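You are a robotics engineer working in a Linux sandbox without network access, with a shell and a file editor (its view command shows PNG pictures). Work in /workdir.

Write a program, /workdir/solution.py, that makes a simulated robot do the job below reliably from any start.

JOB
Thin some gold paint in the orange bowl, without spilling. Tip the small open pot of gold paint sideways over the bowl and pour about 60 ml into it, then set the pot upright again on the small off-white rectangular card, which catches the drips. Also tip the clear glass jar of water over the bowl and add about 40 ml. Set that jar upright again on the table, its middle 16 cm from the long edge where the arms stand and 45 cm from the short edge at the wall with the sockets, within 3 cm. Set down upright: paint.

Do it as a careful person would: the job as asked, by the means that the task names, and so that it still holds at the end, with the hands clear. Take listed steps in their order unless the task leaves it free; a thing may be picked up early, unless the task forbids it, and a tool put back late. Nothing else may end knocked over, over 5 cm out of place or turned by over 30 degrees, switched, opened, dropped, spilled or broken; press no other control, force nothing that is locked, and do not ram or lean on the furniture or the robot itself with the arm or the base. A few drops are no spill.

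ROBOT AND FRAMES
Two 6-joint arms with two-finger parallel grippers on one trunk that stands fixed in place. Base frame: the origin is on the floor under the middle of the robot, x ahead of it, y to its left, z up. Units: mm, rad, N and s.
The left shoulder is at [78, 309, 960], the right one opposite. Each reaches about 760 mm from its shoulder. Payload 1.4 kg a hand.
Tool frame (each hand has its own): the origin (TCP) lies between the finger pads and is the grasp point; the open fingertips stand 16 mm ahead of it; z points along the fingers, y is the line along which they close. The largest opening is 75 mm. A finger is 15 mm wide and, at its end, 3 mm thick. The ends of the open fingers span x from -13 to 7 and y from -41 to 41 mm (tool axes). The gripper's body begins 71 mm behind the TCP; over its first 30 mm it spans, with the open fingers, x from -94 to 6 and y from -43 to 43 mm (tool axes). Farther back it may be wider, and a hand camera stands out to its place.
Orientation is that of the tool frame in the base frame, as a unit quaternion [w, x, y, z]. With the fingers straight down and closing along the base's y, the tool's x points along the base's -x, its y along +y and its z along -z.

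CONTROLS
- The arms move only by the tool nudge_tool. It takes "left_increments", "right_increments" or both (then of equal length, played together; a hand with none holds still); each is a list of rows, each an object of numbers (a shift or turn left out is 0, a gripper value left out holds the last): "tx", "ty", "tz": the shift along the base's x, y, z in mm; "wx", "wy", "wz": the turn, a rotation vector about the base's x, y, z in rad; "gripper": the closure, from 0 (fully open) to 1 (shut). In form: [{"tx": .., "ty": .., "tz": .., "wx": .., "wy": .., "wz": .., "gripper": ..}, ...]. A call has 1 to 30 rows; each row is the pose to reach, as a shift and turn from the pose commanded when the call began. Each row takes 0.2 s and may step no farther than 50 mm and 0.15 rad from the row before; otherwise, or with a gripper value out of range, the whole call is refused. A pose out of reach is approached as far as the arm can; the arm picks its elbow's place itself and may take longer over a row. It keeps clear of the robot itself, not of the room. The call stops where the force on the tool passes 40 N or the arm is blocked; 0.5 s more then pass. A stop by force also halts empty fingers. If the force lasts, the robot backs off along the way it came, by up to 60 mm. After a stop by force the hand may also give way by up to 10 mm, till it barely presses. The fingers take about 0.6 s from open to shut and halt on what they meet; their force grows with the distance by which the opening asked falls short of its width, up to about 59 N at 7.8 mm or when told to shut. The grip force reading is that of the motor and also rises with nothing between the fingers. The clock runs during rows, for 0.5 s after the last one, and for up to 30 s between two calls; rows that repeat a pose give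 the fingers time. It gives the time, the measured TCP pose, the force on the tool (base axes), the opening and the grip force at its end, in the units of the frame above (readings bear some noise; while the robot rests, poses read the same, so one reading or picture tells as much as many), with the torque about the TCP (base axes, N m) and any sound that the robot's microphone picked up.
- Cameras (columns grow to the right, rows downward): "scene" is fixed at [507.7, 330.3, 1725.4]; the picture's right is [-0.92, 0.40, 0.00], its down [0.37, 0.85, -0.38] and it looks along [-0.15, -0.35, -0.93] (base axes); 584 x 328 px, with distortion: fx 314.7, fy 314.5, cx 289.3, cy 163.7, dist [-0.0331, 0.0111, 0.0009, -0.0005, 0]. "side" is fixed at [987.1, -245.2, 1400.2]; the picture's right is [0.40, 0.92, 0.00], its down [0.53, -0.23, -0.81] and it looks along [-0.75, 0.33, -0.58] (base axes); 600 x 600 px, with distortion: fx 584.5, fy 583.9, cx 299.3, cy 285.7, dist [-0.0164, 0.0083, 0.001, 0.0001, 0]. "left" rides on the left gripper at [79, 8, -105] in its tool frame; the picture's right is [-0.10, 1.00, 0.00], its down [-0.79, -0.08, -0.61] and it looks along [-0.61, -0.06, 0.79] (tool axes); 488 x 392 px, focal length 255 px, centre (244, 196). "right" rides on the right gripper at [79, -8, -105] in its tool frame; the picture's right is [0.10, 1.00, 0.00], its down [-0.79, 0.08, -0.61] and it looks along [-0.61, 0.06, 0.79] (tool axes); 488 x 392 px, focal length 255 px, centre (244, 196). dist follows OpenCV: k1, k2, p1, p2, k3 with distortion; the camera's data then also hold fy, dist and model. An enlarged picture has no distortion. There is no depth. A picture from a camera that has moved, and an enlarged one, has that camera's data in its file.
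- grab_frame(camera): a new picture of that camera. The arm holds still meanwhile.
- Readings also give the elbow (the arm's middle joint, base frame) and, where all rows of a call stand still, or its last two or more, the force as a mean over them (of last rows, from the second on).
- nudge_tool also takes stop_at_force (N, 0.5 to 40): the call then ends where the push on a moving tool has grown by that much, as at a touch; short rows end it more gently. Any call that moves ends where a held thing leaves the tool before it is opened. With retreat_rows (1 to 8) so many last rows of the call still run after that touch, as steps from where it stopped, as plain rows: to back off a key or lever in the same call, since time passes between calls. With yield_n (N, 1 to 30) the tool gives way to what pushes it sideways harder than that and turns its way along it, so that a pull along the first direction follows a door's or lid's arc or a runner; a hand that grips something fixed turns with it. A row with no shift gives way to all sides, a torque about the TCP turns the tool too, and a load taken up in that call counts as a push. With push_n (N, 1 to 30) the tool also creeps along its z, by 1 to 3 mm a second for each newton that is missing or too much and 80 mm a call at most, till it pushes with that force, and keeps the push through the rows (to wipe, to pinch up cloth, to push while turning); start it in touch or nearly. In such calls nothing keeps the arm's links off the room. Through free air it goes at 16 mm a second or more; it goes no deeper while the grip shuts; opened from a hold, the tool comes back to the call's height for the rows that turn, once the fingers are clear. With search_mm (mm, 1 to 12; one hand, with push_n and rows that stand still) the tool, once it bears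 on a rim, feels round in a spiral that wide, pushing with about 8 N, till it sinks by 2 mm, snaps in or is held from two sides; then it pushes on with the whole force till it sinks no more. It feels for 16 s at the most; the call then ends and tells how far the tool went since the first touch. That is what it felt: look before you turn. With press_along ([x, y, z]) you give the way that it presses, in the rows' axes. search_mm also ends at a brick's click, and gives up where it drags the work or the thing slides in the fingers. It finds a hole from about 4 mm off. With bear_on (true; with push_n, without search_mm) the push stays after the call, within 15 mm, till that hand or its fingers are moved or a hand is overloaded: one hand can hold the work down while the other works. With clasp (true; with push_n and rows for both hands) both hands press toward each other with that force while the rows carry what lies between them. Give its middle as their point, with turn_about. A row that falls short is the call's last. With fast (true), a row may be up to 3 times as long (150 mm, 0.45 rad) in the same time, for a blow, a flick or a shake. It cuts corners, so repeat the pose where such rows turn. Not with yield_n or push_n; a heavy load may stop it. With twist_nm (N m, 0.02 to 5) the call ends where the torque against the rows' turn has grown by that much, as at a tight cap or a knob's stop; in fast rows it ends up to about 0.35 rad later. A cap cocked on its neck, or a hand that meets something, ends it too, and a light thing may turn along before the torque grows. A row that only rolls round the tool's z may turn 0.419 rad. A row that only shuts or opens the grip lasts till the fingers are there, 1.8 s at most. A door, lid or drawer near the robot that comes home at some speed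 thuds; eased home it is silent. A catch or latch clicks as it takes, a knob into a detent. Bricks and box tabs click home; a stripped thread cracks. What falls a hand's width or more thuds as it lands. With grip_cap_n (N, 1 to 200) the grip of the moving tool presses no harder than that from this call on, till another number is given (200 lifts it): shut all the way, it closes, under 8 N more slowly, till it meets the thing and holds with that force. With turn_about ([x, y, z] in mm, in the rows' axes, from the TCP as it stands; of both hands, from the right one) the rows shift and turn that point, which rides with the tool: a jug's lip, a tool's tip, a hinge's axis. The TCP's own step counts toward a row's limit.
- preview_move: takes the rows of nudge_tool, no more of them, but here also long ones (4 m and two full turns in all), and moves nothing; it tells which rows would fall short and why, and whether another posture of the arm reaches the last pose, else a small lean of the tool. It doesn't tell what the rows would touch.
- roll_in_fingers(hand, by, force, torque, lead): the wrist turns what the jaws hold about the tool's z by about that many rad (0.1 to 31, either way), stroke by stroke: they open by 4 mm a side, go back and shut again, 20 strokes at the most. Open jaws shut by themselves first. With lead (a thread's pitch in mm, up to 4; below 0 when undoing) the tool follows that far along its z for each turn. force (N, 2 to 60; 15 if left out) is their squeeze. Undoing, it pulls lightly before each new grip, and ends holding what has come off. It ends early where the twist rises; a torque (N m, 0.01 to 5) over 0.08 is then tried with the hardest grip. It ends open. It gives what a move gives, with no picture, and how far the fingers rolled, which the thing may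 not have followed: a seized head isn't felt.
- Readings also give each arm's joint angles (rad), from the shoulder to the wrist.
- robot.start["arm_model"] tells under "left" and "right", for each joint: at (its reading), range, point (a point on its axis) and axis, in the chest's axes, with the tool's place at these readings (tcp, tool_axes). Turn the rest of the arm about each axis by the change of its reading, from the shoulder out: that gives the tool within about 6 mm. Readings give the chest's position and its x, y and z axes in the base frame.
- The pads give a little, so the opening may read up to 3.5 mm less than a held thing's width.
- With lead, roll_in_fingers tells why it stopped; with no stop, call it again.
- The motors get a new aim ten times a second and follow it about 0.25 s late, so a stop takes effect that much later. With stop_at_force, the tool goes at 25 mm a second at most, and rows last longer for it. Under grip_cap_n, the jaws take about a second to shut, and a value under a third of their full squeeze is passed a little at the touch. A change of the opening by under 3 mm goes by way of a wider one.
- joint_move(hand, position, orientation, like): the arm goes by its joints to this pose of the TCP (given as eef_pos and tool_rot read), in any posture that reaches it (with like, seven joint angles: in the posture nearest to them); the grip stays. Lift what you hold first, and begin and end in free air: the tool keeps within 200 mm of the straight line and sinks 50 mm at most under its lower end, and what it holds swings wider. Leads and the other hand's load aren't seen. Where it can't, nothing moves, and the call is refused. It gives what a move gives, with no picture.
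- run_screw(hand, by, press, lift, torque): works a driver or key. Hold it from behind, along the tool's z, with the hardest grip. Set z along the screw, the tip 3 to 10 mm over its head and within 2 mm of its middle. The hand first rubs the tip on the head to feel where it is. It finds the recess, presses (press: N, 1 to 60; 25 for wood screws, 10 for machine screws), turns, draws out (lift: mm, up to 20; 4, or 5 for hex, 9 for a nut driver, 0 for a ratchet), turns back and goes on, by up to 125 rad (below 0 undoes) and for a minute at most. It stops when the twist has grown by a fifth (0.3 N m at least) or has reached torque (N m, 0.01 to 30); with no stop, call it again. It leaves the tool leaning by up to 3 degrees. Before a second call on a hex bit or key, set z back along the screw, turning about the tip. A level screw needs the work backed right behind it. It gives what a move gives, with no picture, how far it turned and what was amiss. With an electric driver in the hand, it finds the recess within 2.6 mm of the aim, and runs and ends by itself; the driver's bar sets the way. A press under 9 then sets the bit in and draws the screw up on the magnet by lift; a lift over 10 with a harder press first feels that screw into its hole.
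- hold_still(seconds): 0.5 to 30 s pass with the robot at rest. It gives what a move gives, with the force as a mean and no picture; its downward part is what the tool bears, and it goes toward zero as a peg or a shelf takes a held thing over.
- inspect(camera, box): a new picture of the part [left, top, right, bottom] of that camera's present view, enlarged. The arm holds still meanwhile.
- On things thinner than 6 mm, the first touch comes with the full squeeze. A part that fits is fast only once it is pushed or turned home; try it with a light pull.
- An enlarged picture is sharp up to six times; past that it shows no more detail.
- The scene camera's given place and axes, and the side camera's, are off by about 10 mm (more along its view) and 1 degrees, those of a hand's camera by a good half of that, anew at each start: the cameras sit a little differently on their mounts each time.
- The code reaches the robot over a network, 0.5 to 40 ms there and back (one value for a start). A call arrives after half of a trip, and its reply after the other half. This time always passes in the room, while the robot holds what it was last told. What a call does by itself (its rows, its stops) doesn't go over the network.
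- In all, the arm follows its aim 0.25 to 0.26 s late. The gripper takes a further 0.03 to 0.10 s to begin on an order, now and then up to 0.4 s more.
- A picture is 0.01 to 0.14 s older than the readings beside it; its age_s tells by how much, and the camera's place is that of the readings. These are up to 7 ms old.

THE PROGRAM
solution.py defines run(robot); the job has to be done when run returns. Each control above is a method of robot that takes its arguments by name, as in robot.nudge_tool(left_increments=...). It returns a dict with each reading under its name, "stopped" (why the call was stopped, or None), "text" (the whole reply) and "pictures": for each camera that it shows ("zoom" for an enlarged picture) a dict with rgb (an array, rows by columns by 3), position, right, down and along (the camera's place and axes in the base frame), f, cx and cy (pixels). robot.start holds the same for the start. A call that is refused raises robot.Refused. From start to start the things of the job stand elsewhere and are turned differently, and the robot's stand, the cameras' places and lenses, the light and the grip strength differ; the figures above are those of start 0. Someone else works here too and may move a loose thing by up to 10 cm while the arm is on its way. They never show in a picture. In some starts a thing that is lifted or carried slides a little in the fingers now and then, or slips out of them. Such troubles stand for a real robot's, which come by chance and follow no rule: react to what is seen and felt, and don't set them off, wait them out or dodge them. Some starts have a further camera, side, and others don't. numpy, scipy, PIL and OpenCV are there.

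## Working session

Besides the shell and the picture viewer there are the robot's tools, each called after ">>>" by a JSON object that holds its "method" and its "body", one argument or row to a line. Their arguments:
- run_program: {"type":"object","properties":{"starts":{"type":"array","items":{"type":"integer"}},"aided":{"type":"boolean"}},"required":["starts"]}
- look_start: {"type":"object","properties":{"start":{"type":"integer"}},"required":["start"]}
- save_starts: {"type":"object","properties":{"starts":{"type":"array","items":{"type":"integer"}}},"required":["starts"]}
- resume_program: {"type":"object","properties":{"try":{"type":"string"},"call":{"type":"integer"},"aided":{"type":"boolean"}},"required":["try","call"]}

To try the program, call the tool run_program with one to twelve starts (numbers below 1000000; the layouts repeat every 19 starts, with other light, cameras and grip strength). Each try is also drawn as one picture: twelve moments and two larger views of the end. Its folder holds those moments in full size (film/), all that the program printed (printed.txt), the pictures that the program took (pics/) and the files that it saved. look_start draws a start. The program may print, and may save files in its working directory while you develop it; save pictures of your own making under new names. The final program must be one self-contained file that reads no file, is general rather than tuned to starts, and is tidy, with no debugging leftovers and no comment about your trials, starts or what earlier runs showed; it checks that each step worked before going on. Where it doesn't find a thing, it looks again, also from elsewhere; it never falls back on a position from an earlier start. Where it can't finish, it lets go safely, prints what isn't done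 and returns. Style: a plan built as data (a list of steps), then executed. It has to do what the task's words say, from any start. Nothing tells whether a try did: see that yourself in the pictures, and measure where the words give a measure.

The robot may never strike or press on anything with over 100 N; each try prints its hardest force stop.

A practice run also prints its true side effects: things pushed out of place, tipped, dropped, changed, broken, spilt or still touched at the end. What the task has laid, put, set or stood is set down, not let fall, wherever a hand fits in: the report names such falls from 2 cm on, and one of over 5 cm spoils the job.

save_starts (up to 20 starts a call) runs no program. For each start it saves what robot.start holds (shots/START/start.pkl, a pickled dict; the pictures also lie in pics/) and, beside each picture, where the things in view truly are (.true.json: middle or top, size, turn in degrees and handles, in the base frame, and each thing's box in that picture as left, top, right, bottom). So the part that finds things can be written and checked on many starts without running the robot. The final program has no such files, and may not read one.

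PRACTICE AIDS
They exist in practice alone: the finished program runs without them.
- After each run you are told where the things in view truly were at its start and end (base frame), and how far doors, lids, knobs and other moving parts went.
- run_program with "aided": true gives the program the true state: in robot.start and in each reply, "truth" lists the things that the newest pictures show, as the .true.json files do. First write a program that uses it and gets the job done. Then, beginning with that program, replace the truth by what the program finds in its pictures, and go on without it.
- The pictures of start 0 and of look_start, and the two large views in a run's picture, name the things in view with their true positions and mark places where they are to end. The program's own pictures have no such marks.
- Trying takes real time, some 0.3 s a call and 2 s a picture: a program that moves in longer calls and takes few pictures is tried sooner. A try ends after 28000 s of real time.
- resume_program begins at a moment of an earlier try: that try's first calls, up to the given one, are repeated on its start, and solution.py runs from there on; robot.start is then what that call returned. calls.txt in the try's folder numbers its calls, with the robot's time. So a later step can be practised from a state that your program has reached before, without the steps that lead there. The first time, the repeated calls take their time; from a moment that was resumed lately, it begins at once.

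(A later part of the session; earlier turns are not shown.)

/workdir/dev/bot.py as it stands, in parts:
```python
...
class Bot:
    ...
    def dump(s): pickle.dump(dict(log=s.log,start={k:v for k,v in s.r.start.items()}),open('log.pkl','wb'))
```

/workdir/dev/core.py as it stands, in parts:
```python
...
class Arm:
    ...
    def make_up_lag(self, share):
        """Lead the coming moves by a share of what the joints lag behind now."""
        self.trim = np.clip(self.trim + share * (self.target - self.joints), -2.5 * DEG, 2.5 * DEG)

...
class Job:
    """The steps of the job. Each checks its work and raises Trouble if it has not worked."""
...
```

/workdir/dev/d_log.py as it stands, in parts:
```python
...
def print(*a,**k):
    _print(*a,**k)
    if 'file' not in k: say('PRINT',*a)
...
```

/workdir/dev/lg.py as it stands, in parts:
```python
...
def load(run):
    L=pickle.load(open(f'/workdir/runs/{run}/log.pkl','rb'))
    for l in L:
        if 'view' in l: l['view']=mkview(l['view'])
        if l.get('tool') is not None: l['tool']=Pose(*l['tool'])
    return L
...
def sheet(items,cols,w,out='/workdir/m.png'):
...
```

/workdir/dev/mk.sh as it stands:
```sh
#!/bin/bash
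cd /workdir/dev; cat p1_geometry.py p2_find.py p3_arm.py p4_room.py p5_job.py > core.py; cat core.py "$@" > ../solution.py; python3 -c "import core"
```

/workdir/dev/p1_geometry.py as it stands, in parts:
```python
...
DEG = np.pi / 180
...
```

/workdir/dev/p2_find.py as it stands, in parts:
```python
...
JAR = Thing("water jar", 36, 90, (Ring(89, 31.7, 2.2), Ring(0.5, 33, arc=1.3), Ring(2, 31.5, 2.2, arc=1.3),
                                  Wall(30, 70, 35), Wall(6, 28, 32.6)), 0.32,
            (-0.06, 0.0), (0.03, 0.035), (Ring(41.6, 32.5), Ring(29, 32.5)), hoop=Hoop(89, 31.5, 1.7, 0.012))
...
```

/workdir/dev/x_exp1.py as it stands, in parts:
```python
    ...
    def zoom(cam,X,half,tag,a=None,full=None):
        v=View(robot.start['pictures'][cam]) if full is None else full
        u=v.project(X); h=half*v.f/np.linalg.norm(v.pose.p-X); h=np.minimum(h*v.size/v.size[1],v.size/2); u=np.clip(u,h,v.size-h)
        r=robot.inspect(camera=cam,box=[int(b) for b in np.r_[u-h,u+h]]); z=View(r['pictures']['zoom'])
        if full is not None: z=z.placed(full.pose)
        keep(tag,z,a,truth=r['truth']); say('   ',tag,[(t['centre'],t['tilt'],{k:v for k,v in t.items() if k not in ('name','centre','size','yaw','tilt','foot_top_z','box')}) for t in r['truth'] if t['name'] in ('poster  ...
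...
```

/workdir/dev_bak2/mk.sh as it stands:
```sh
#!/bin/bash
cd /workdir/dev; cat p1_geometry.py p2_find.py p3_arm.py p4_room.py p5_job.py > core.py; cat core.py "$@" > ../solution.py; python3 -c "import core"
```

```bash
cd /workdir/dev; cat p3_arm.py; cat ../runs/023_*158*/calls.txt | tail -70 | cut -c1-160
```

```text
# ---------------------------------------------------------------- the arms

class Chain:
    """The kinematics of one arm's six moving joints, in the base frame."""

    JOINTS = [0, 1, 3, 4, 5, 6]
    STIFFNESS = np.array([80e3, 80e3, 80e3, 20e3, 20e3, 20e3])

    def __init__(self, start, side):
        model = start["arm_model"][side]
        chest = Pose(np.array(start["chest position"]), np.array(start["chest axes"]).T)
        self.home = np.array(model["at"])[self.JOINTS]
        self.low, self.high = np.array(model["range"])[self.JOINTS].T
        self.points = chest.apply(np.array(model["point"])[self.JOINTS])
        axes = np.array(model["axis"])[self.JOINTS] @ chest.R.T
        self.axes = axes / np.linalg.norm(axes, axis=1)[:, None]
        tool_axes = Rotation.from_matrix(np.array(model["tool_axes"]).T).as_matrix()
        self.tool = chest @ Pose(np.array(model["tcp"]), tool_axes)

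    def _walk(self, joints):
        link, points, axes = Pose(np.zeros(3), np.eye(3)), [], []
        for point, axis, angle in zip(self.points, self.axes, joints - self.home):
            points.append(link.apply(point))
            axes.append(link.R @ axis)
            turn = rotation(axis * angle)
            link = link @ Pose(point - turn @ point, turn)
        return link @ self.tool, np.array(points), np.array(axes)

    def forward(self, joints):
        return self._walk(joints)[0]

    def inverse(self, pose, joints):
        """The joint angles for the pose that are nearest to the given ones, or None."""
        weights = np.array([1, 1, 1, 200, 200, 200.0])
        for _ in range(30):
            now, points, axes = self._walk(joints)
            error = now.offset_to(pose) * weights
            if np.linalg.norm(error) < 0.1:
                return joints
            jacobian = np.c_[np.cross(axes, now.p - points), axes].T * weights[:, None]
            step = np.linalg.solve(jacobian.T @ jacobian + 25 * np.eye(6), jacobian.T @ error)
            joints = np.clip(joints + step * min(1, 0.5 / np.abs(step).max()), self.low, self.high)
        return None

    def sag(self, joints, weight):
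        """How far the soft joints give under a weight in the hand."""
        pose, points, axes = self._walk(joints)
        return -weight * np.cross(axes, pose.p - points)[:, 2] / self.STIFFNESS

    def margin(self, joints):
        """How far the joints are from their ends, at the least."""
        return np.minimum(joints - self.low, self.high - joints).min()


class Calibration:
    """A Kalman filter for the map's place and scale, the joints' offsets and the cameras' mounts."""

    PIVOT = np.array([450.0, 0.0, TABLE_Z])
    JOINTS = {"left": slice(7, 13), "right": slice(19, 25)}
    MOUNT = {"left": slice(13, 19), "right": slice(25, 31)}

    def __init__(self):
        arm = [0.025, 0.012, 0.015, 0.045, 0.04, 0.04] + [5.0, 4.0, 8.0] + [0.007] * 3
        self.spread = np.array([20, 20, 1.5, 0.004, 0.006, 0.02, 0.012] + 2 * arm)
        self.state = np.zeros(len(self.spread))
        self.covariance = np.diag(self.spread ** 2)

    @property
    def scale(self):
        return 1 + self.state[6]

    def to_map(self, pose, state):
        turn = rotation(state[3:6])
        return Pose(self.PIVOT + state[:3] + (1 + state[6]) * turn @ (pose.p - self.PIVOT), turn @ pose.R)

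    def to_base(self, pose):
        turn = rotation(self.state[3:6]).T
        return Pose(self.PIVOT + turn @ (pose.p - self.PIVOT - self.state[:3]) / self.scale, turn @ pose.R)

    def loosen(self, side, angle):
        """Allow for an arm's offsets to have changed, as they do with posture and load."""
        index = np.arange(len(self.state))[self.JOINTS[side]]
        self.covariance[index, index] += angle ** 2

    def absorb(self, misfit, noise):
        """Take in a measurement, given by its misfit for a state; refuse one that is far off."""
        base = misfit(self.state)
        slope = np.array([(misfit(self.state + step) - base) / step.sum() for step in np.diag(self.spread / 100)]).T
        spread = slope @ self.covariance @ slope.T + noise
        if base @ np.linalg.solve(spread, base) > 80:
            return False
        gain = self.covariance @ slope.T @ np.linalg.inv(spread)
        self.state = self.state - gain @ base
        self.covariance = self.covariance - gain @ spread @ gain.T
        return True


class Load(NamedTuple):
    """A thing in the hand, with its pose in the tool's frame."""
    thing: Thing
    pose: Pose


class Arm:
    """One arm with its camera, moved by poses in the map's frame."""

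    FINGERTIPS = np.array([[5.5, -39.1, 16.0], [5.5, 39.1, 16.0]])
    FINGER = np.array([[7, -1, 19], [7, 6, 19], [-12, -1, 17], [7, 35, -58], [7, 35, -80], [-55, -2, -60.0]])
    RAIL = np.array([[7, -75, -59], [7, 75, -59], [20, -75, -100], [20, 75, -100.0]])
    ROW_TIME, ROW_SHIFT, ROW_TURN, ROW_BEND = 0.2, 47.0, 0.135, 0.12

    def __init__(self, robot, side, calibration):
        self.robot, self.side, self.calibration = robot, side, calibration
        self.chain = Chain(robot.start, side)
        self.foot = at_height(self.chain.points[0], 0)
        self.reply = robot.start
        self.aim = self._read_pose()
        self.target = self.joints
        self.trim = np.zeros(6)
        self.weight = 0.0
        self.load = None
        self.first_view = View(robot.start["pictures"][side])
        self.lens = self.aim.inverse() @ self.first_view.pose
        self.backdrop = self.first_view.rgb.max(-1)
        self.placed_views = 0
        self.knows_fingertips = False

    def read(self, name):
        return self.reply[f"{self.side}_{name}"]

    def _read_pose(self):
        w, x, y, z = self.read("tool_rot")
        return Pose(np.array(self.read("eef_pos")), Rotation.from_quat([x, y, z, w]).as_matrix())

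    @property
    def joints(self):
        return np.array(self.read("joint angles"))[Chain.JOINTS]

    @property
    def joint_offsets(self):
        return self.calibration.state[Calibration.JOINTS[self.side]]

    def _true(self, pose, state):
        """Where on the map a pose that is read at the hand truly lies, by this state of the calibration."""
        bent = self.chain.forward(self.joints + state[Calibration.JOINTS[self.side]])
        return self.calibration.to_map(bent @ self.chain.forward(self.joints).inverse() @ pose, state)

    def _mount_error(self, state):
        error = state[Calibration.MOUNT[self.side]]
        return Pose(error[:3], rotation(error[3:]))

    @property
    def pose(self):
        return self._true(self._read_pose(), self.calibration.state)

    @property
    def mount(self):
        return self.lens @ self._mount_error(self.calibration.state)

    @property
    def held(self):
        return self.pose @ self.load.pose

    def holding(self, pose):
        """The tool's pose that puts the held thing at this pose."""
        return pose @ self.load.pose.inverse()

    def grips(self, thing):
        return abs(self.read("finger_gap") - 2 * thing.radius + 2) < 6 and self.read("grasp_force") > 15

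    def solve(self, poses):
        """The joint readings that go with a run of poses, or None if one is out of reach."""
        joints, path = self.joints + self.joint_offsets, []
        for pose in poses:
            joints = self.chain.inverse(self.calibration.to_base(pose), joints)
            if joints is None:
                return None
            path.append(joints - self.joint_offsets)
        return path

    def _aim(self, joints, weight):
        return self.chain.forward(joints + self.trim - self.chain.sag(joints, weight))

    def _nudge(self, aims, **extra):
        names = ("tx", "ty", "tz", "wx", "wy", "wz")
        rows = [dict(zip(names, map(float, self.aim.offset_to(aim))), **extra) for aim in aims]
        self.reply = self.robot.nudge_tool(**{f"{self.side}_increments": rows})
        self.aim = aims[-1]
        if "commanded pose is now the measured one" in self.reply["text"]:
            self.aim = self._read_pose()
        if self.reply["stopped"] or "out of reach" in self.reply["text"]:
            self.target = self.joints
            raise Trouble(f"the {self.side} arm stopped short: {self.reply['stopped'] or 'out of reach'}")

    def follow_joints(self, path, weight=None):
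        """Run through joint readings, one a row, while the weight allowed for passes to a new one."""
        weights = np.linspace(self.weight, self.weight if weight is None else weight, len(path) + 1)[1:]
        bends = np.abs(np.diff([self.target, *path], axis=0))[:, :3].max(1)
        aims = [self.aim]
        for joints, borne, bend in zip(path, weights, bends):
            last, step = aims[-1], aims[-1].offset_to(self._aim(joints, borne))
            shift, turn = np.linalg.norm(step.reshape(2, 3), axis=1)
            count = 1 + int(max(shift / self.ROW_SHIFT, turn / self.ROW_TURN, bend / self.ROW_BEND))
            aims += [last.moved(step * (row + 1) / count) for row in range(count)]
        self.target, self.weight = path[-1], weights[-1]
        for first in range(1, len(aims), 30):
            self._nudge(aims[first:first + 30])

    def follow(self, poses, weight=None):
        path = self.solve(poses)
        if path is None:
            raise Trouble(f"the {self.side} arm cannot reach a pose")
        self.follow_joints(path + path[-1:], weight)

    def between(self, start, goal, speed=130.0, spin=0.4):
        """Rows from one pose to another, swinging about the arm's foot."""
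        swing = bearing(goal.p - self.foot) - bearing(start.p - self.foot)

        def swung(pose, angle):
            turn = rotation(angle * UP)
            return Pose(self.foot + turn @ (pose.p - self.foot), turn @ pose.R)

        def at(part):
            return swung(start.moved(offset * part), swing * part)

        offset = start.offset_to(swung(goal, -swing))
        paces = 20 * np.array([at(part).offset_to(at(part + 0.05)) for part in (0, 0.5, 0.95)])
        seconds = (np.linalg.norm(paces.reshape(-1, 2, 3), axis=2) / (speed, spin)).max()
        return [at(part) for part in eased(max(2, int(np.ceil(seconds / self.ROW_TIME))))]

    def go(self, goal, speed=130.0):
        self.follow(self.between(self.pose, goal, speed))

    def make_up_lag(self, share):
        """Lead the coming moves by a share of what the joints lag behind now."""
        self.trim = np.clip(self.trim + share * (self.target - self.joints), -2.5 * DEG, 2.5 * DEG)

    def bear(self, weight):
        """Stay in place, allowing for this weight in the hand from now on."""
        self.follow_joints([self.target] * 4, weight)

    def grip(self, closure):
        self._nudge([self.aim] * 3, gripper=closure)

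    def wait(self, seconds):
        self.reply = self.robot.hold_still(seconds=seconds)

    def _hidden(self, hulls):
        """The pixels that these hulls, given in the tool's frame, cover in the hand's picture."""
        view = self.first_view.placed(self.mount)
        hidden = np.zeros(view.free.shape, np.uint8)
        for hull in hulls:
            cv2.fillConvexPoly(hidden, cv2.convexHull(view.project(hull).round().astype(np.int32)), 1)
        return hidden > 0

    def past_load(self, view):
        """The view without what the held thing hides."""
        if self.load is None:
            return view
        view = view.placed(view.pose)
        view.free = view.free & ~self._hidden([self.load.pose.apply(self.load.thing.hull(2))])
        return view

    def look(self, table):
        """A picture from the hand, placed on the map; it also refines the calibration."""
        raw = View(self.robot.grab_frame(camera=self.side)["pictures"][self.side])
        if not self.knows_fingertips and self.read("finger_gap") > 74:
            self.backdrop = np.maximum(self.backdrop, raw.rgb.max(-1))
            self.knows_fingertips = self.placed_views > 0 and self._find_fingertips()
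        finger = self.FINGER + [0, self.read("finger_gap") / 2, 0]
        raw.free = ~self._hidden([finger, finger * [1, -1, 1], self.RAIL])

        def expected(state):
            return self._true(raw.pose @ self._mount_error(state), state)

        self.calibration.loosen(self.side, 0.1 * DEG)
        for rough in (False, True)[self.placed_views < 2:]:
            found = table.locate(self.past_load(raw).placed(expected(self.calibration.state)), rough)
            if found is not None:
                pose, covariance = found
                noise = 2 * covariance + np.diag([0.6] * 3 + [0.15 * DEG] * 3) ** 2
                if self.calibration.absorb(lambda state: expected(state).offset_to(pose), noise):
                    self.placed_views += 1
                    break
        return raw.placed(expected(self.calibration.state))

    def look_at_load(self):
        """Take in how the held vessel sits between the fingers now."""
        vessel, pose = self.load
        middle = self.first_view.placed(self.mount).project(pose.apply((vessel.hoop.height - 14) * UP))
        box = np.r_[middle - (87, 70), middle + (87, 70)].astype(int).tolist()
        close = View(self.robot.inspect(camera=self.side, box=box)["pictures"]["zoom"]).placed(self.mount)
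        self.load = Load(vessel, slide(close, vessel.hoop, pose, pose.inverse().p))

    def _find_fingertips(self):
        """Fix the camera's mount from where the open fingertips show."""

        def expected(state):
            return self.first_view.placed(self.lens @ self._mount_error(state)).project(self.FINGERTIPS)

        tips = [fingertip(self.backdrop, guess) for guess in expected(self.calibration.state)]
        if any(tip is None for tip in tips):
            return False
        return self.calibration.absorb(lambda state: (expected(state) - tips).ravel(), np.diag([0.7, 1.2] * 2) ** 2)


def fingertip(brightness, guess):
    """The topmost pixel of the dark finger near the guess, or None."""
    u, v = guess.round().astype(int)
    window = brightness[v - 26:v + 38, u - 30:u + 30].astype(np.float32)
    dark, light = np.percentile(window[-8:], 15), np.median(window[:15])
    _, labels = cv2.connectedComponents((window < (dark + light) / 2).astype(np.uint8), connectivity=4)
    if light < 2 * dark or not labels[-1].any():
        return None
    rows, columns = np.nonzero(labels == np.bincount(labels[-1][labels[-1] > 0]).argmax())
    top = rows < rows.min() + 5
    if rows.min() == 0 or top.sum() > 40:
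        return None
    return np.array([columns[top].mean() + u - 30, rows.min() + v - 26.5])
43 100.4 s grab_frame
44 102.0 s inspect
45 103.9 s nudge_tool
46 108.5 s nudge_tool
47 114.1 s hold_still
48 116.5 s nudge_tool
49 119.0 s hold_still
50 122.0 s nudge_tool
51 125.5 s hold_still
52 128.8 s nudge_tool
53 128.8 s grab_frame
54 130.8 s inspect
55 134.1 s nudge_tool
56 134.1 s grab_frame
57 135.8 s inspect
58 139.5 s nudge_tool
59 139.6 s grab_frame
60 141.1 s inspect
61 142.9 s nudge_tool
62 144.5 s nudge_tool
63 145.9 s nudge_tool
64 147.2 s nudge_tool
65 150.0 s nudge_tool
66 153.1 s nudge_tool
67 153.1 s grab_frame
68 161.6 s nudge_tool
69 166.3 s nudge_tool
70 166.3 s grab_frame
71 171.2 s nudge_tool
72 171.2 s grab_frame
73 178.2 s nudge_tool
74 178.2 s grab_frame
75 181.8 s nudge_tool
76 181.8 s grab_frame
77 185.5 s nudge_tool
78 185.5 s grab_frame
79 189.3 s nudge_tool
80 190.7 s nudge_tool
81 190.7 s grab_frame
82 192.2 s inspect
83 193.7 s nudge_tool
84 195.9 s nudge_tool
85 195.9 s grab_frame
86 197.9 s inspect
87 198.0 s grab_frame
88 199.8 s inspect
89 203.6 s nudge_tool
90 207.1 s nudge_tool
91 207.1 s grab_frame
92 208.6 s inspect
93 210.6 s nudge_tool
94 212.6 s nudge_tool
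95 215.1 s hold_still
96 217.1 s nudge_tool
97 219.6 s hold_still
98 222.6 s nudge_tool
99 226.1 s hold_still
100 226.1 s grab_frame
101 228.3 s inspect
102 232.6 s nudge_tool
103 232.6 s grab_frame
104 234.6 s inspect
105 236.5 s nudge_tool
106 237.8 s nudge_tool
107 239.2 s nudge_tool
108 240.3 s nudge_tool
109 243.1 s nudge_tool
110 246.4 s nudge_tool
111 246.4 s grab_frame
112 251.9 s nudge_tool
```

```bash
cd /workdir/dev; cat x_watch.py; cat lg.py; ls ../runs/023_start158/pics | tr '\n' ' '; ls ../runs/023_start158/film; cat ../runs/023_start158/printed.txt
```

```text
# per layout: (paint mode, paint tilt, water mode, water tilt)
VAR={0:('table',80.4,None,0),7:('table',76,None,0),12:('table',84,None,0),8:('bowl',80.4,'table',69),3:('bowl',76,'table',69),18:('bowl',84,'table',71)}
SHORTFALL=-1000
_pour=Job.pour; _stays=Job.bowl_stays; _content=content
def content(view,bowl):
    r=_content(view,bowl); say('  CONTENT %.1f'%r); return r
def pour(self,pouring):
    global SHORTFALL
    pm,pt,wm,wt=VAR[layout(self.robot)]
    mode,t=(pm,pt) if pouring is PAINT else (wm,wt)
    self.pick_up(pouring); pouring=pouring._replace(tilt=t*DEG)
    if mode=='table':
        real=self.room.places[BOWL]; other=BOWL._replace(name='real bowl'); self.room.places[other]=real; self.room.places[BOWL]=standing(self.taken_from[pouring.vessel],0)
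        Job.bowl_stays=lambda *a:True
    try: _pour(self,pouring)
    except Trouble as e:
        if 'missing' not in str(e): raise
    if mode=='table': Job.bowl_stays=_stays; self.room.places[BOWL]=real; del self.room.places[other]
PLAN=[(n,{_pour:pour}.get(s,s),*a) for n,s,*a in PLAN]
_run2=run
def run(robot):
    if VAR[layout(robot)][2] is None: del PLAN[7:]
    _run2(robot)
import pickle, numpy as np, cv2
from core import *
def mkview(d):
    v=View.__new__(View); v.__dict__.update(d); v.pose=Pose(*d['pose'])
    if v.free is None: v.free=np.ones(v.rgb.shape[:2],bool)
    elif v.free.ndim==1: v.free=np.unpackbits(v.free)[:v.rgb.shape[0]*v.rgb.shape[1]].reshape(v.rgb.shape[:2])>0
    return v
def load(run):
    L=pickle.load(open(f'/workdir/runs/{run}/log.pkl','rb'))
    for l in L:
        if 'view' in l: l['view']=mkview(l['view'])
        if l.get('tool') is not None: l['tool']=Pose(*l['tool'])
    return L
def dots(im,uv,col=(255,0,0),r=12):
    for u,v in np.asarray(uv).reshape(-1,2):
        if abs(u)<5000 and abs(v)<5000: cv2.circle(im,(int(round(u*16)),int(round(v*16))),r,col,-1,cv2.LINE_AA,4)
def sheet(items,cols,w,out='/workdir/m.png'):
    ims=[]
    for t,im in items:
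        im=cv2.resize(im,(w,int(im.shape[0]*w/im.shape[1])),interpolation=cv2.INTER_AREA if w<im.shape[1] else cv2.INTER_CUBIC)
        if im.ndim==2: im=np.repeat(im[...,None],3,-1)
        cv2.putText(im,str(t),(3,14),0,0.5,(255,0,255),1,cv2.LINE_AA); ims.append(im)
    rows=[]
    for i in range(0,len(ims),cols):
        r=ims[i:i+cols]; H=max(a.shape[0] for a in r); R=np.zeros((H,w*cols,3),np.uint8)
        for j,a in enumerate(r): R[:a.shape[0],j*w:(j+1)*w]=a
        rows.append(R)
    cv2.imwrite(out,np.vstack(rows)[...,::-1])
000_left.json 000_left.png 000_right.json 000_right.png 000_scene.json 000_scene.png 000_side.json 000_side.png 004_scene.json 004_scene.png 005_zoom.json 005_zoom.png 006_zoom.json 006_zoom.png 007_zoom.json 007_zoom.png 008_zoom.json 008_zoom.png 009_zoom.json 009_zoom.png 010_zoom.json 010_zoom.png 011_zoom.json 011_zoom.png 012_zoom.json 012_zoom.png 013_zoom.json 013_zoom.png 014_right.json 014_right.png 018_right.json 018_right.png 020_right.json 020_right.png 026_left.json 026_left.png 029_left.json 029_left.png 032_left.json 032_left.png 034_left.json 034_left.png 037_left.json 037_left.png 040_left.json 040_left.png 041_zoom.json 041_zoom.png 045_left.json 045_left.png 046_zoom.json 046_zoom.png 049_left.json 049_left.png 050_zoom.json 050_zoom.png 054_left.json 054_left.png 055_zoom.json 055_zoom.png 067_left.json 067_left.png 068_zoom.json 068_zoom.png 071_left.json 071_left.png 072_zoom.json 072_zoom.png 074_left.json 074_left.png 075_zoom.json 075_zoom.png 084_left.json 084_left.png 088_right.json 088_right.png 091_right.json 091_right.png 093_right.json 093_right.png 096_right.json 096_right.png 098_right.json 098_right.png 101_right.json 101_right.png 102_zoom.json 102_zoom.png 106_right.json 106_right.png 107_zoom.json 107_zoom.png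 108_right.json 108_right.png 109_zoom.json 109_zoom.png 113_right.json 113_right.png 114_zoom.json 114_zoom.png 123_right.json 123_right.png 124_zoom.json 124_zoom.png 127_right.json 127_right.png 128_zoom.json 128_zoom.png 136_right.json 136_right.png 00_0s.png
01_8s.png
02_52s.png
03_66s.png
04_86s.png
05_100s.png
06_126s.png
07_143s.png
08_171s.png
09_192s.png
10_228s.png
11_252s.png
The level shows about 62 ml poured from the paint pot.
The level shows about 40 ml poured from the water jar.
Done.
```

View /workdir/runs/023_start158/film.png

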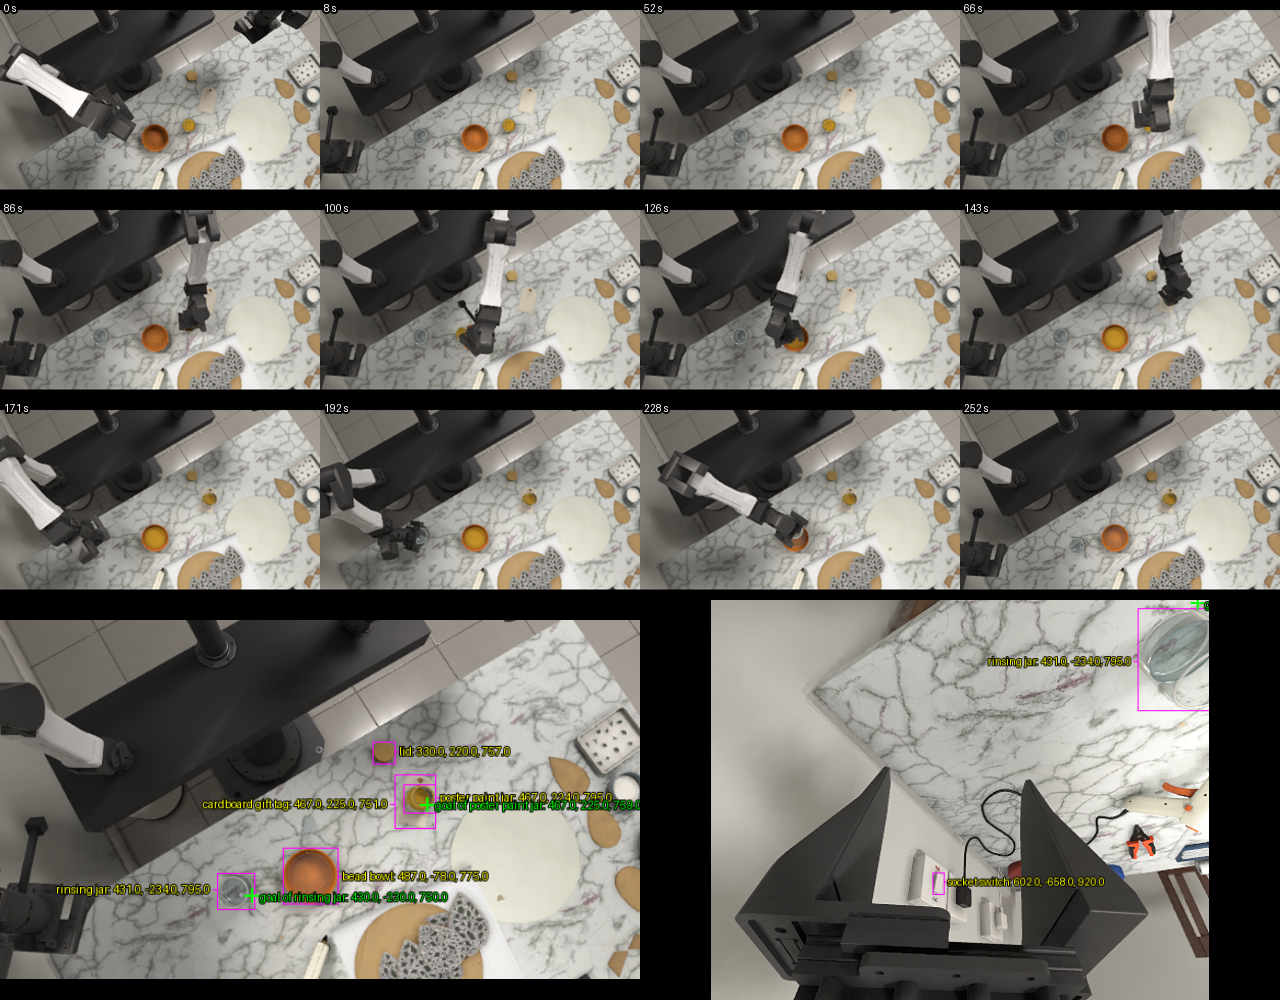

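```bash
cd /workdir/dev; cat > w_watch.py <<'E'
import numpy as np, cv2, json
def run(robot):
    def box(p,pt,r):
        d=np.array(pt)-np.array(p['position']); z=d@np.array(p['along'])
        u=p['cx']+p['f']*(d@np.array(p['right']))/z; v=p['cy']+p['f']*(d@np.array(p['down']))/z; k=p['f']*r/z
        return [int(u-k),int(v-k),int(u+k),int(v+k)]
    s=robot.grab_frame(camera='side')['pictures']['side']; b=box(s,(470,-100,800),130)
    print(b)
    for i in range(6):
        r=robot.inspect(camera='side',box=b); print(r.get('time_s'))
        robot.grab_frame(camera='right')
        r=robot.hold_still(seconds=0.5); print(r['time_s'])
E
cp w_watch.py ../solution.py
```

```text
(no output)
```

>>> {"method": "resume_program", "body": {
  "try": "023_start158",
  "call": 94
}}

```text
start 158: the program ran to its end; ended at 219 s after 19 calls; force stops 0; side effects: rinse jar tipped; rinse jar is still touched; picture: runs/024_start158/film.png
truly, at the start (base frame, mm): poster paint jar middle [517.0, 79.0, 793.0], turned 90.0 degrees; bead bowl middle [487.0, -78.0, 775.0], turned 52.0 degrees; cardboard gift tag middle [467.0, 225.0, 751.0], turned -46.0 degrees; rinsing jar middle [358.0, -275.0, 795.0], turned 144.0 degrees; craft table front top [395.0, 70.0, 750.0], turned -90.0 degrees; lid middle [330.0, 220.0, 757.0], turned -90.0 degrees; glue gun stand middle [643.0, -143.0, 766.0], turned to -0.0 degrees (shut 0.0, open 135.0); loaded glue stick middle [703.0, -237.0, 868.0], turned 124.0 degrees; plain cardboard petal middle [604.0, 575.0, 751.0], turned -76.0 degrees; glue gun middle [681.0, -204.0, 778.0], turned 124.0 degrees
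truly, at the end (base frame, mm): poster paint jar middle [468.0, 224.0, 795.0], turned 122.0 degrees; bead bowl middle [487.0, -78.0, 775.0], turned 52.0 degrees; cardboard gift tag middle [467.0, 225.0, 751.0], turned -46.0 degrees; rinsing jar middle [454.0, -62.0, 864.0], turned 84.0 degrees; craft table front top [395.0, 70.0, 750.0], turned -90.0 degrees; glue gun stand middle [643.0, -143.0, 766.0], turned to -0.0 degrees (shut 0.0, open 135.0); glue gun middle [681.0, -204.0, 778.0], turned 124.0 degrees; glue gun trigger middle [689.0, -217.0, 794.0], turned to -0.0 degrees (shut 0.0, open 16.0); loaded glue stick middle [703.0, -237.0, 868.0], turned 124.0 degrees; lid middle [330.0, 220.0, 757.0], turned -90.0 degrees; narrow mirror petal middle [777.0, -38.0, 757.0], turned -90.0 degrees; scalloped mirror petal middle [784.0, 15.0, 761.0], turned -90.0 degrees; cardboard disc middle [795.0, 26.0, 753.0], turned -90.0 degrees; crushed mirror petal middle [774.0, 94.0, 769.0], turned -90.0 degrees; narrow mirror petal middle [756.0, 140.0, 757.0], turned -90.0 degrees; gridded backing paper middle [804.0, 54.0, 752.0]
truly, parts that move: glue gun stand turns from 0 (shut) to 135 (open) degrees: -0 at the start, -0 to -0 on the way, -0 at the end; glue gun trigger turns from 0 (shut) to 16 (open) degrees: -0 at the start, -0 to -0 on the way, -0 at the end
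[125, 302, 333, 509]
None
213.4
None
214.5
None
215.6
None
216.7
None
217.8
None
218.9
```

```bash
cd /workdir/dev; ls ../runs/024_start158/pics; python3 - <<'E'
import glob,cv2
from lg import sheet
d='../runs/024_start158/pics/'
it=[(f[-12:],cv2.imread(f)[...,::-1].copy()) for f in sorted(glob.glob(d+'*zoom.png'))][-6:]
it+=[(f[-12:],cv2.imread(f)[...,::-1].copy()) for f in sorted(glob.glob(d+'*right.png'))][-6:]
sheet(it,3,560)
E
```

```text
118_side.json
118_side.png
119_zoom.json
119_zoom.png
120_right.json
120_right.png
122_zoom.json
122_zoom.png
123_right.json
123_right.png
126_zoom.json
126_zoom.png
127_right.json
127_right.png
129_zoom.json
129_zoom.png
130_right.json
130_right.png
132_zoom.json
132_zoom.png
133_right.json
133_right.png
135_zoom.json
135_zoom.png
136_right.json
136_right.png
```

View /workdir/m.png

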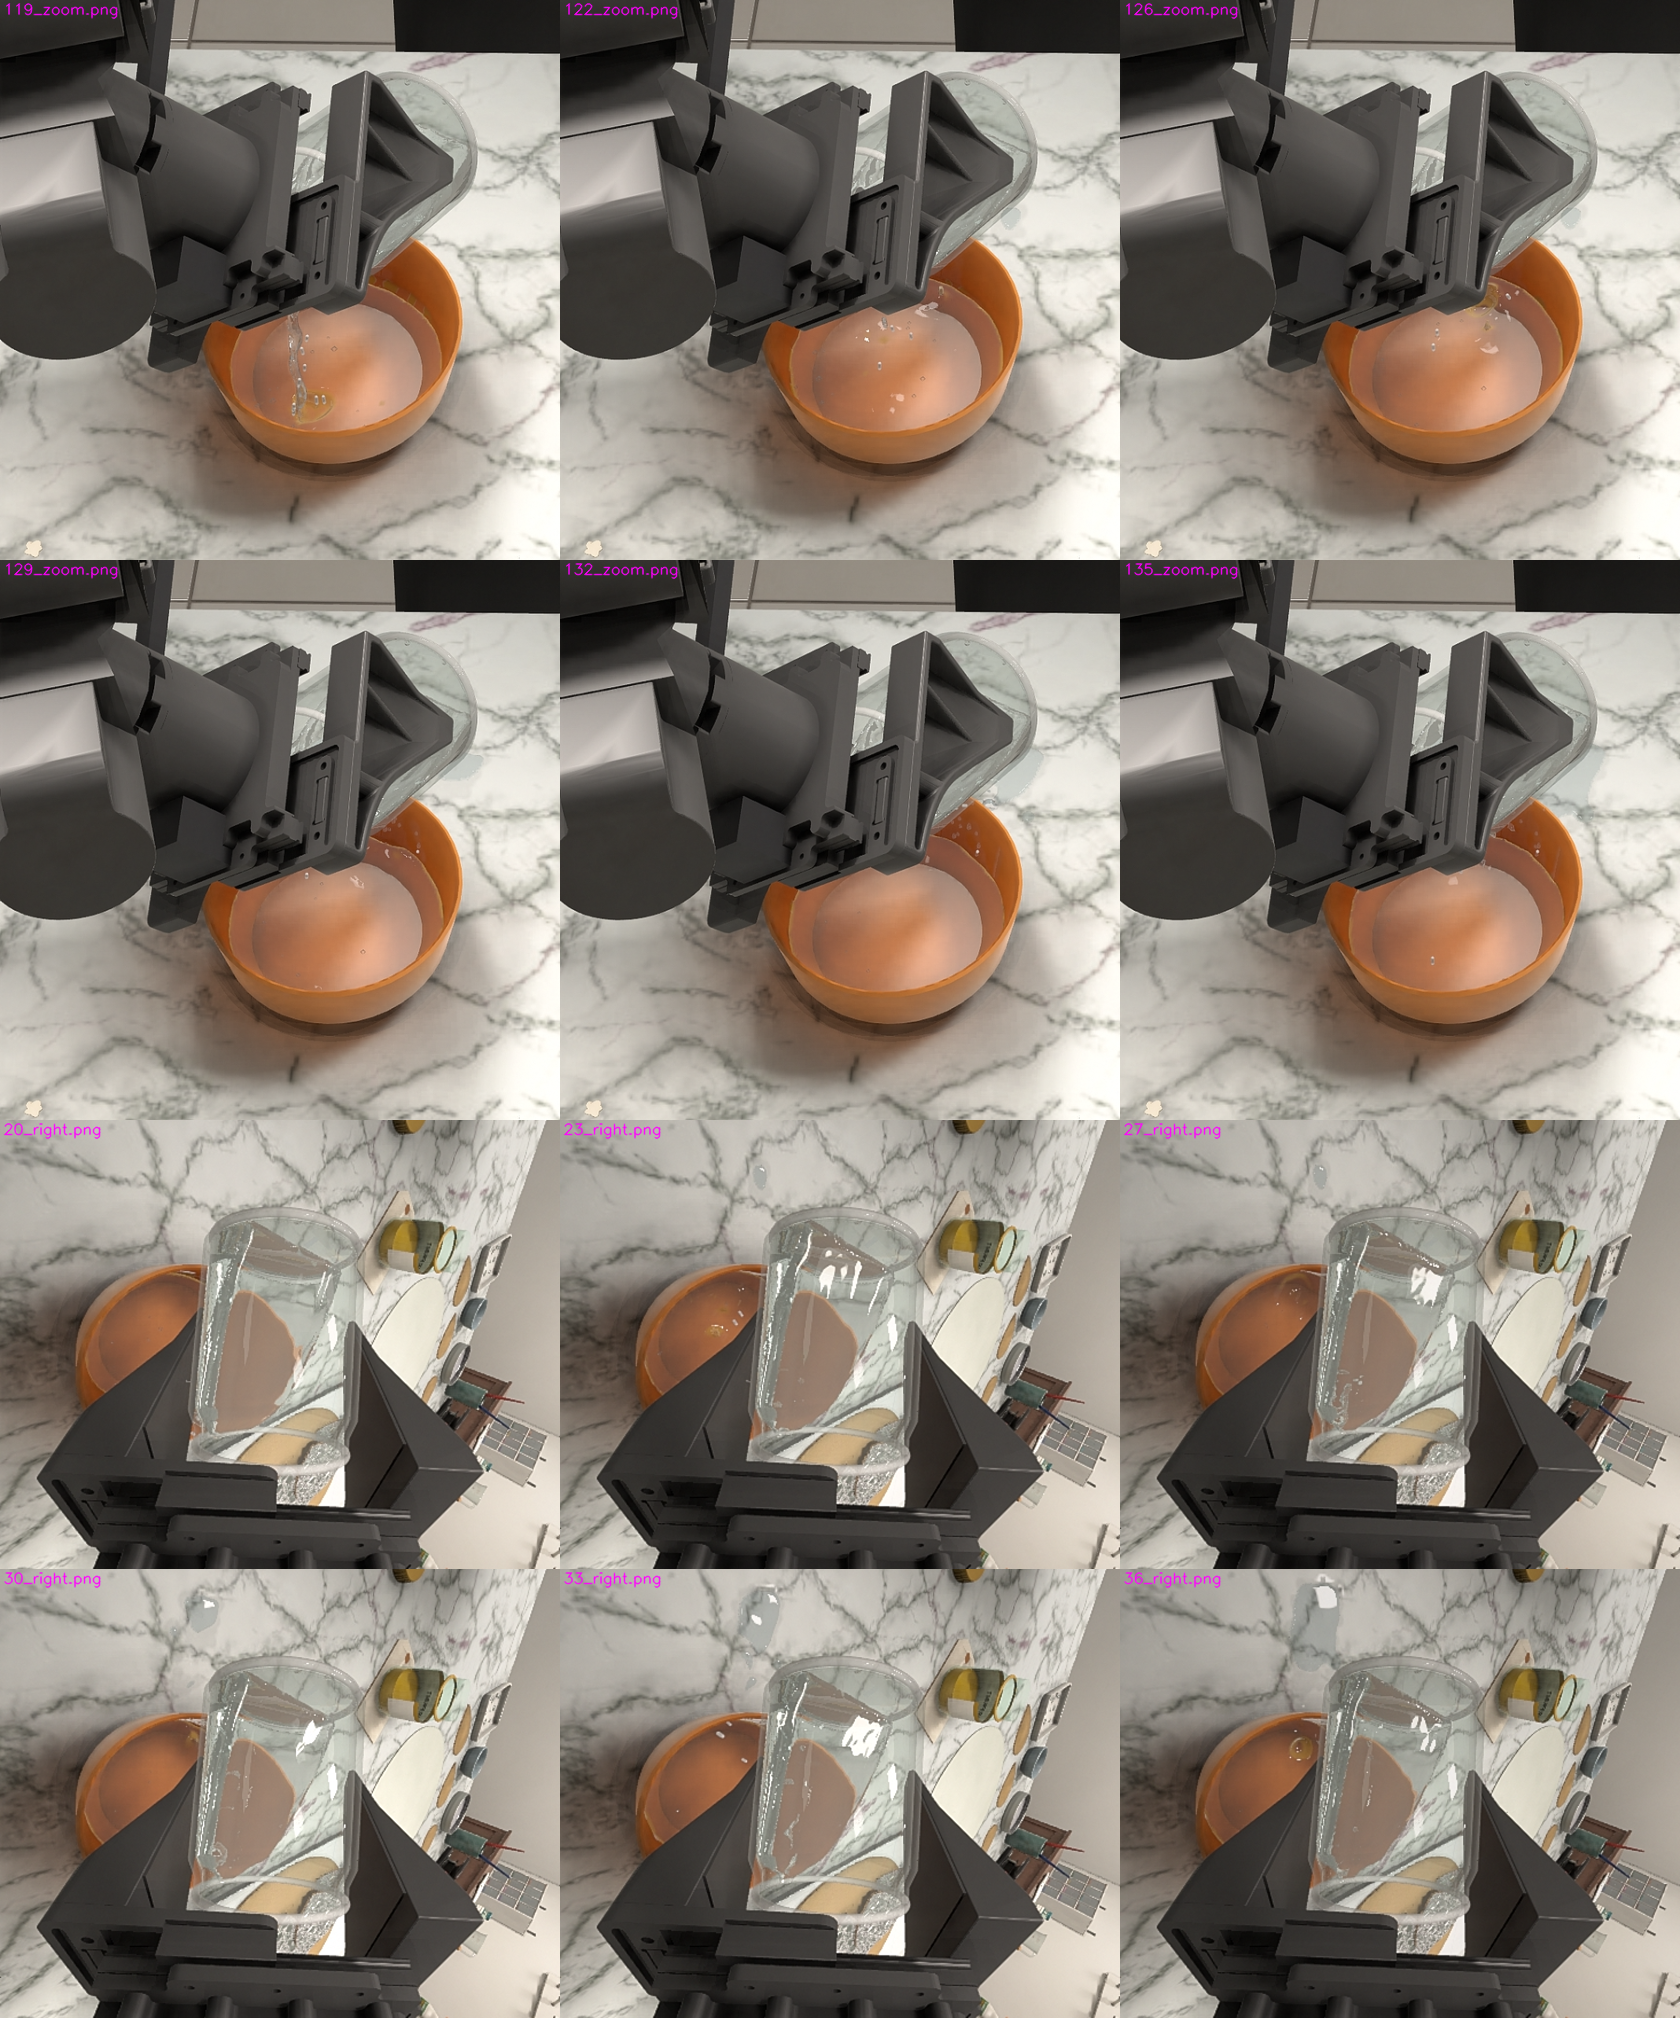

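```bash
cd /workdir/dev; cat > x_base.py <<'E'

import pickle, copyreg
class Stop(BaseException): pass
_aim_at=Job.aim_at_bowl
def aim_at_bowl(self,arm,pouring):
    stance=_aim_at(self,arm,pouring)
    if pouring.vessel is JAR:
        arm.make_up_lag(0.7)
        st=dict(stance=stance,cal=vars(self.calibration),places={t.name:tuple(p) for t,p in self.room.places.items()},
            front=tuple(self.room.front),wall=tuple(self.room.wall),aim=tuple(arm.aim),target=arm.target,trim=arm.trim,weight=arm.weight,load=tuple(arm.load.pose),
            start={k:v for k,v in self.robot.start.items()},level=self.level_before[JAR],taken=self.taken_from[JAR],table=vars(self.table))
        st['table']={k:v for k,v in st['table'].items() if isinstance(v,(np.ndarray,float,int,list,dict))}
        pickle.dump(st,open('state.pkl','wb')); print('stance',np.array(stance)/DEG,list(vars(self.table)),list(st['table']))
        raise Stop
    return stance
Job.aim_at_bowl=aim_at_bowl
_run=run
def run(robot):
    try: _run(robot)
    except Stop: pass
E
./mk.sh x_base.py; grep -n "class TableMap" -A32 p2_find.py; grep -n "def jar_content" -B3 -A45 p2_find.py; grep -n "def eased" -A5 p1_geometry.py
```

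```text
205-    return np.interp(heights[steps.argmax() + 5], BOWL_DEPTHS, BOWL_VOLUMES) if steps.max() > 0.06 else 0.0
206-
207-
208:def jar_content(view, held):
209-    """The millilitres in the upright jar, from the line that the water draws on its wall."""
210-    heights = np.arange(18, 48, 0.25)
211-    around = unit_circle(72)
212-    nearness = around @ heading(bearing(view.pose.p - held.p))
213-    around, outward = around[abs(nearness) > 0.5], -np.sign(nearness[abs(nearness) > 0.5, None]) * [0, 1.5]
214-    pixels = view.project(held.apply(heights[:, None] * UP)[:, None] + JAR_BORE * around)
215-    shade = blur(np.log(view.rgb + 12.0), 0.6)
216-    inside, outside = sample(shade, pixels - outward), sample(shade, pixels + outward)
217-    step = np.linalg.norm(inside - outside, axis=-1)
218-    clutter = np.linalg.norm(inside - np.median(inside, 1, keepdims=True), axis=-1)
219-    return np.pi * JAR_BORE ** 2 * heights[(step / (step + 2 * clutter + 0.03)).mean(1).argmax()] / 1000
220-
221-
222-class Edge(NamedTuple):
223-    """An edge of the table: a point on it, and the direction from it onto the table."""
224-    point: np.ndarray
225-    inward: np.ndarray
226-
227-
228-def table_edge(view, near, inward, reach, length, turns):
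229-    """The straight line at which the table's veins end, within reach of a point, or None."""
230-    shade = blur(np.log(view.rgb.mean(-1) + 12), 1.0)
231-    depths, strip = np.arange(-reach, reach), 30
232-    best, edge = 0.22, None
233-    for turn in turns:
234-        normal = rotation(turn * UP) @ inward
235-        along = np.arange(-length / 2, length / 2, 2)[:, None] * np.cross(UP, normal)
236-        pixels = view.project(near + depths[:, None, None] * normal + along)
237-        grey, shown = sample(shade, pixels), view.sees(pixels)
238-        count = np.where(shown.mean(1) > 0.3, shown.sum(1), np.nan)
239-        veined = ((cv2.morphologyEx(grey, cv2.MORPH_BLACKHAT, np.ones((1, 7))) > 0.07) * shown).sum(1) / count
240-        step = np.abs(cv2.blur(np.roll(grey, 2, 0) - np.roll(grey, -2, 0), (15, 1)))
241-        straight = (step / (step + 0.05) * shown).sum(1) / count
242-        means = np.convolve(veined, np.ones(strip) / strip, "valid")
243-        inner, outer = means[strip:-1], means[:-strip - 1]
244-        scores = np.nan_to_num(straight[strip:-strip] * inner / (inner + outer + 0.05))
245-        if scores.max() > best:
246-            best, edge = scores.max(), Edge(near + depths[scores.argmax() + strip] * normal, normal)
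247-    return edge
100:def eased(count):
101-    """Fractions of a move, row by row, with a soft start and end."""
102-    return 0.5 - 0.5 * np.cos(np.pi * np.arange(1, count + 1) / count)
103-
104-
105-# ---------------------------------------------------------------- pictures
```

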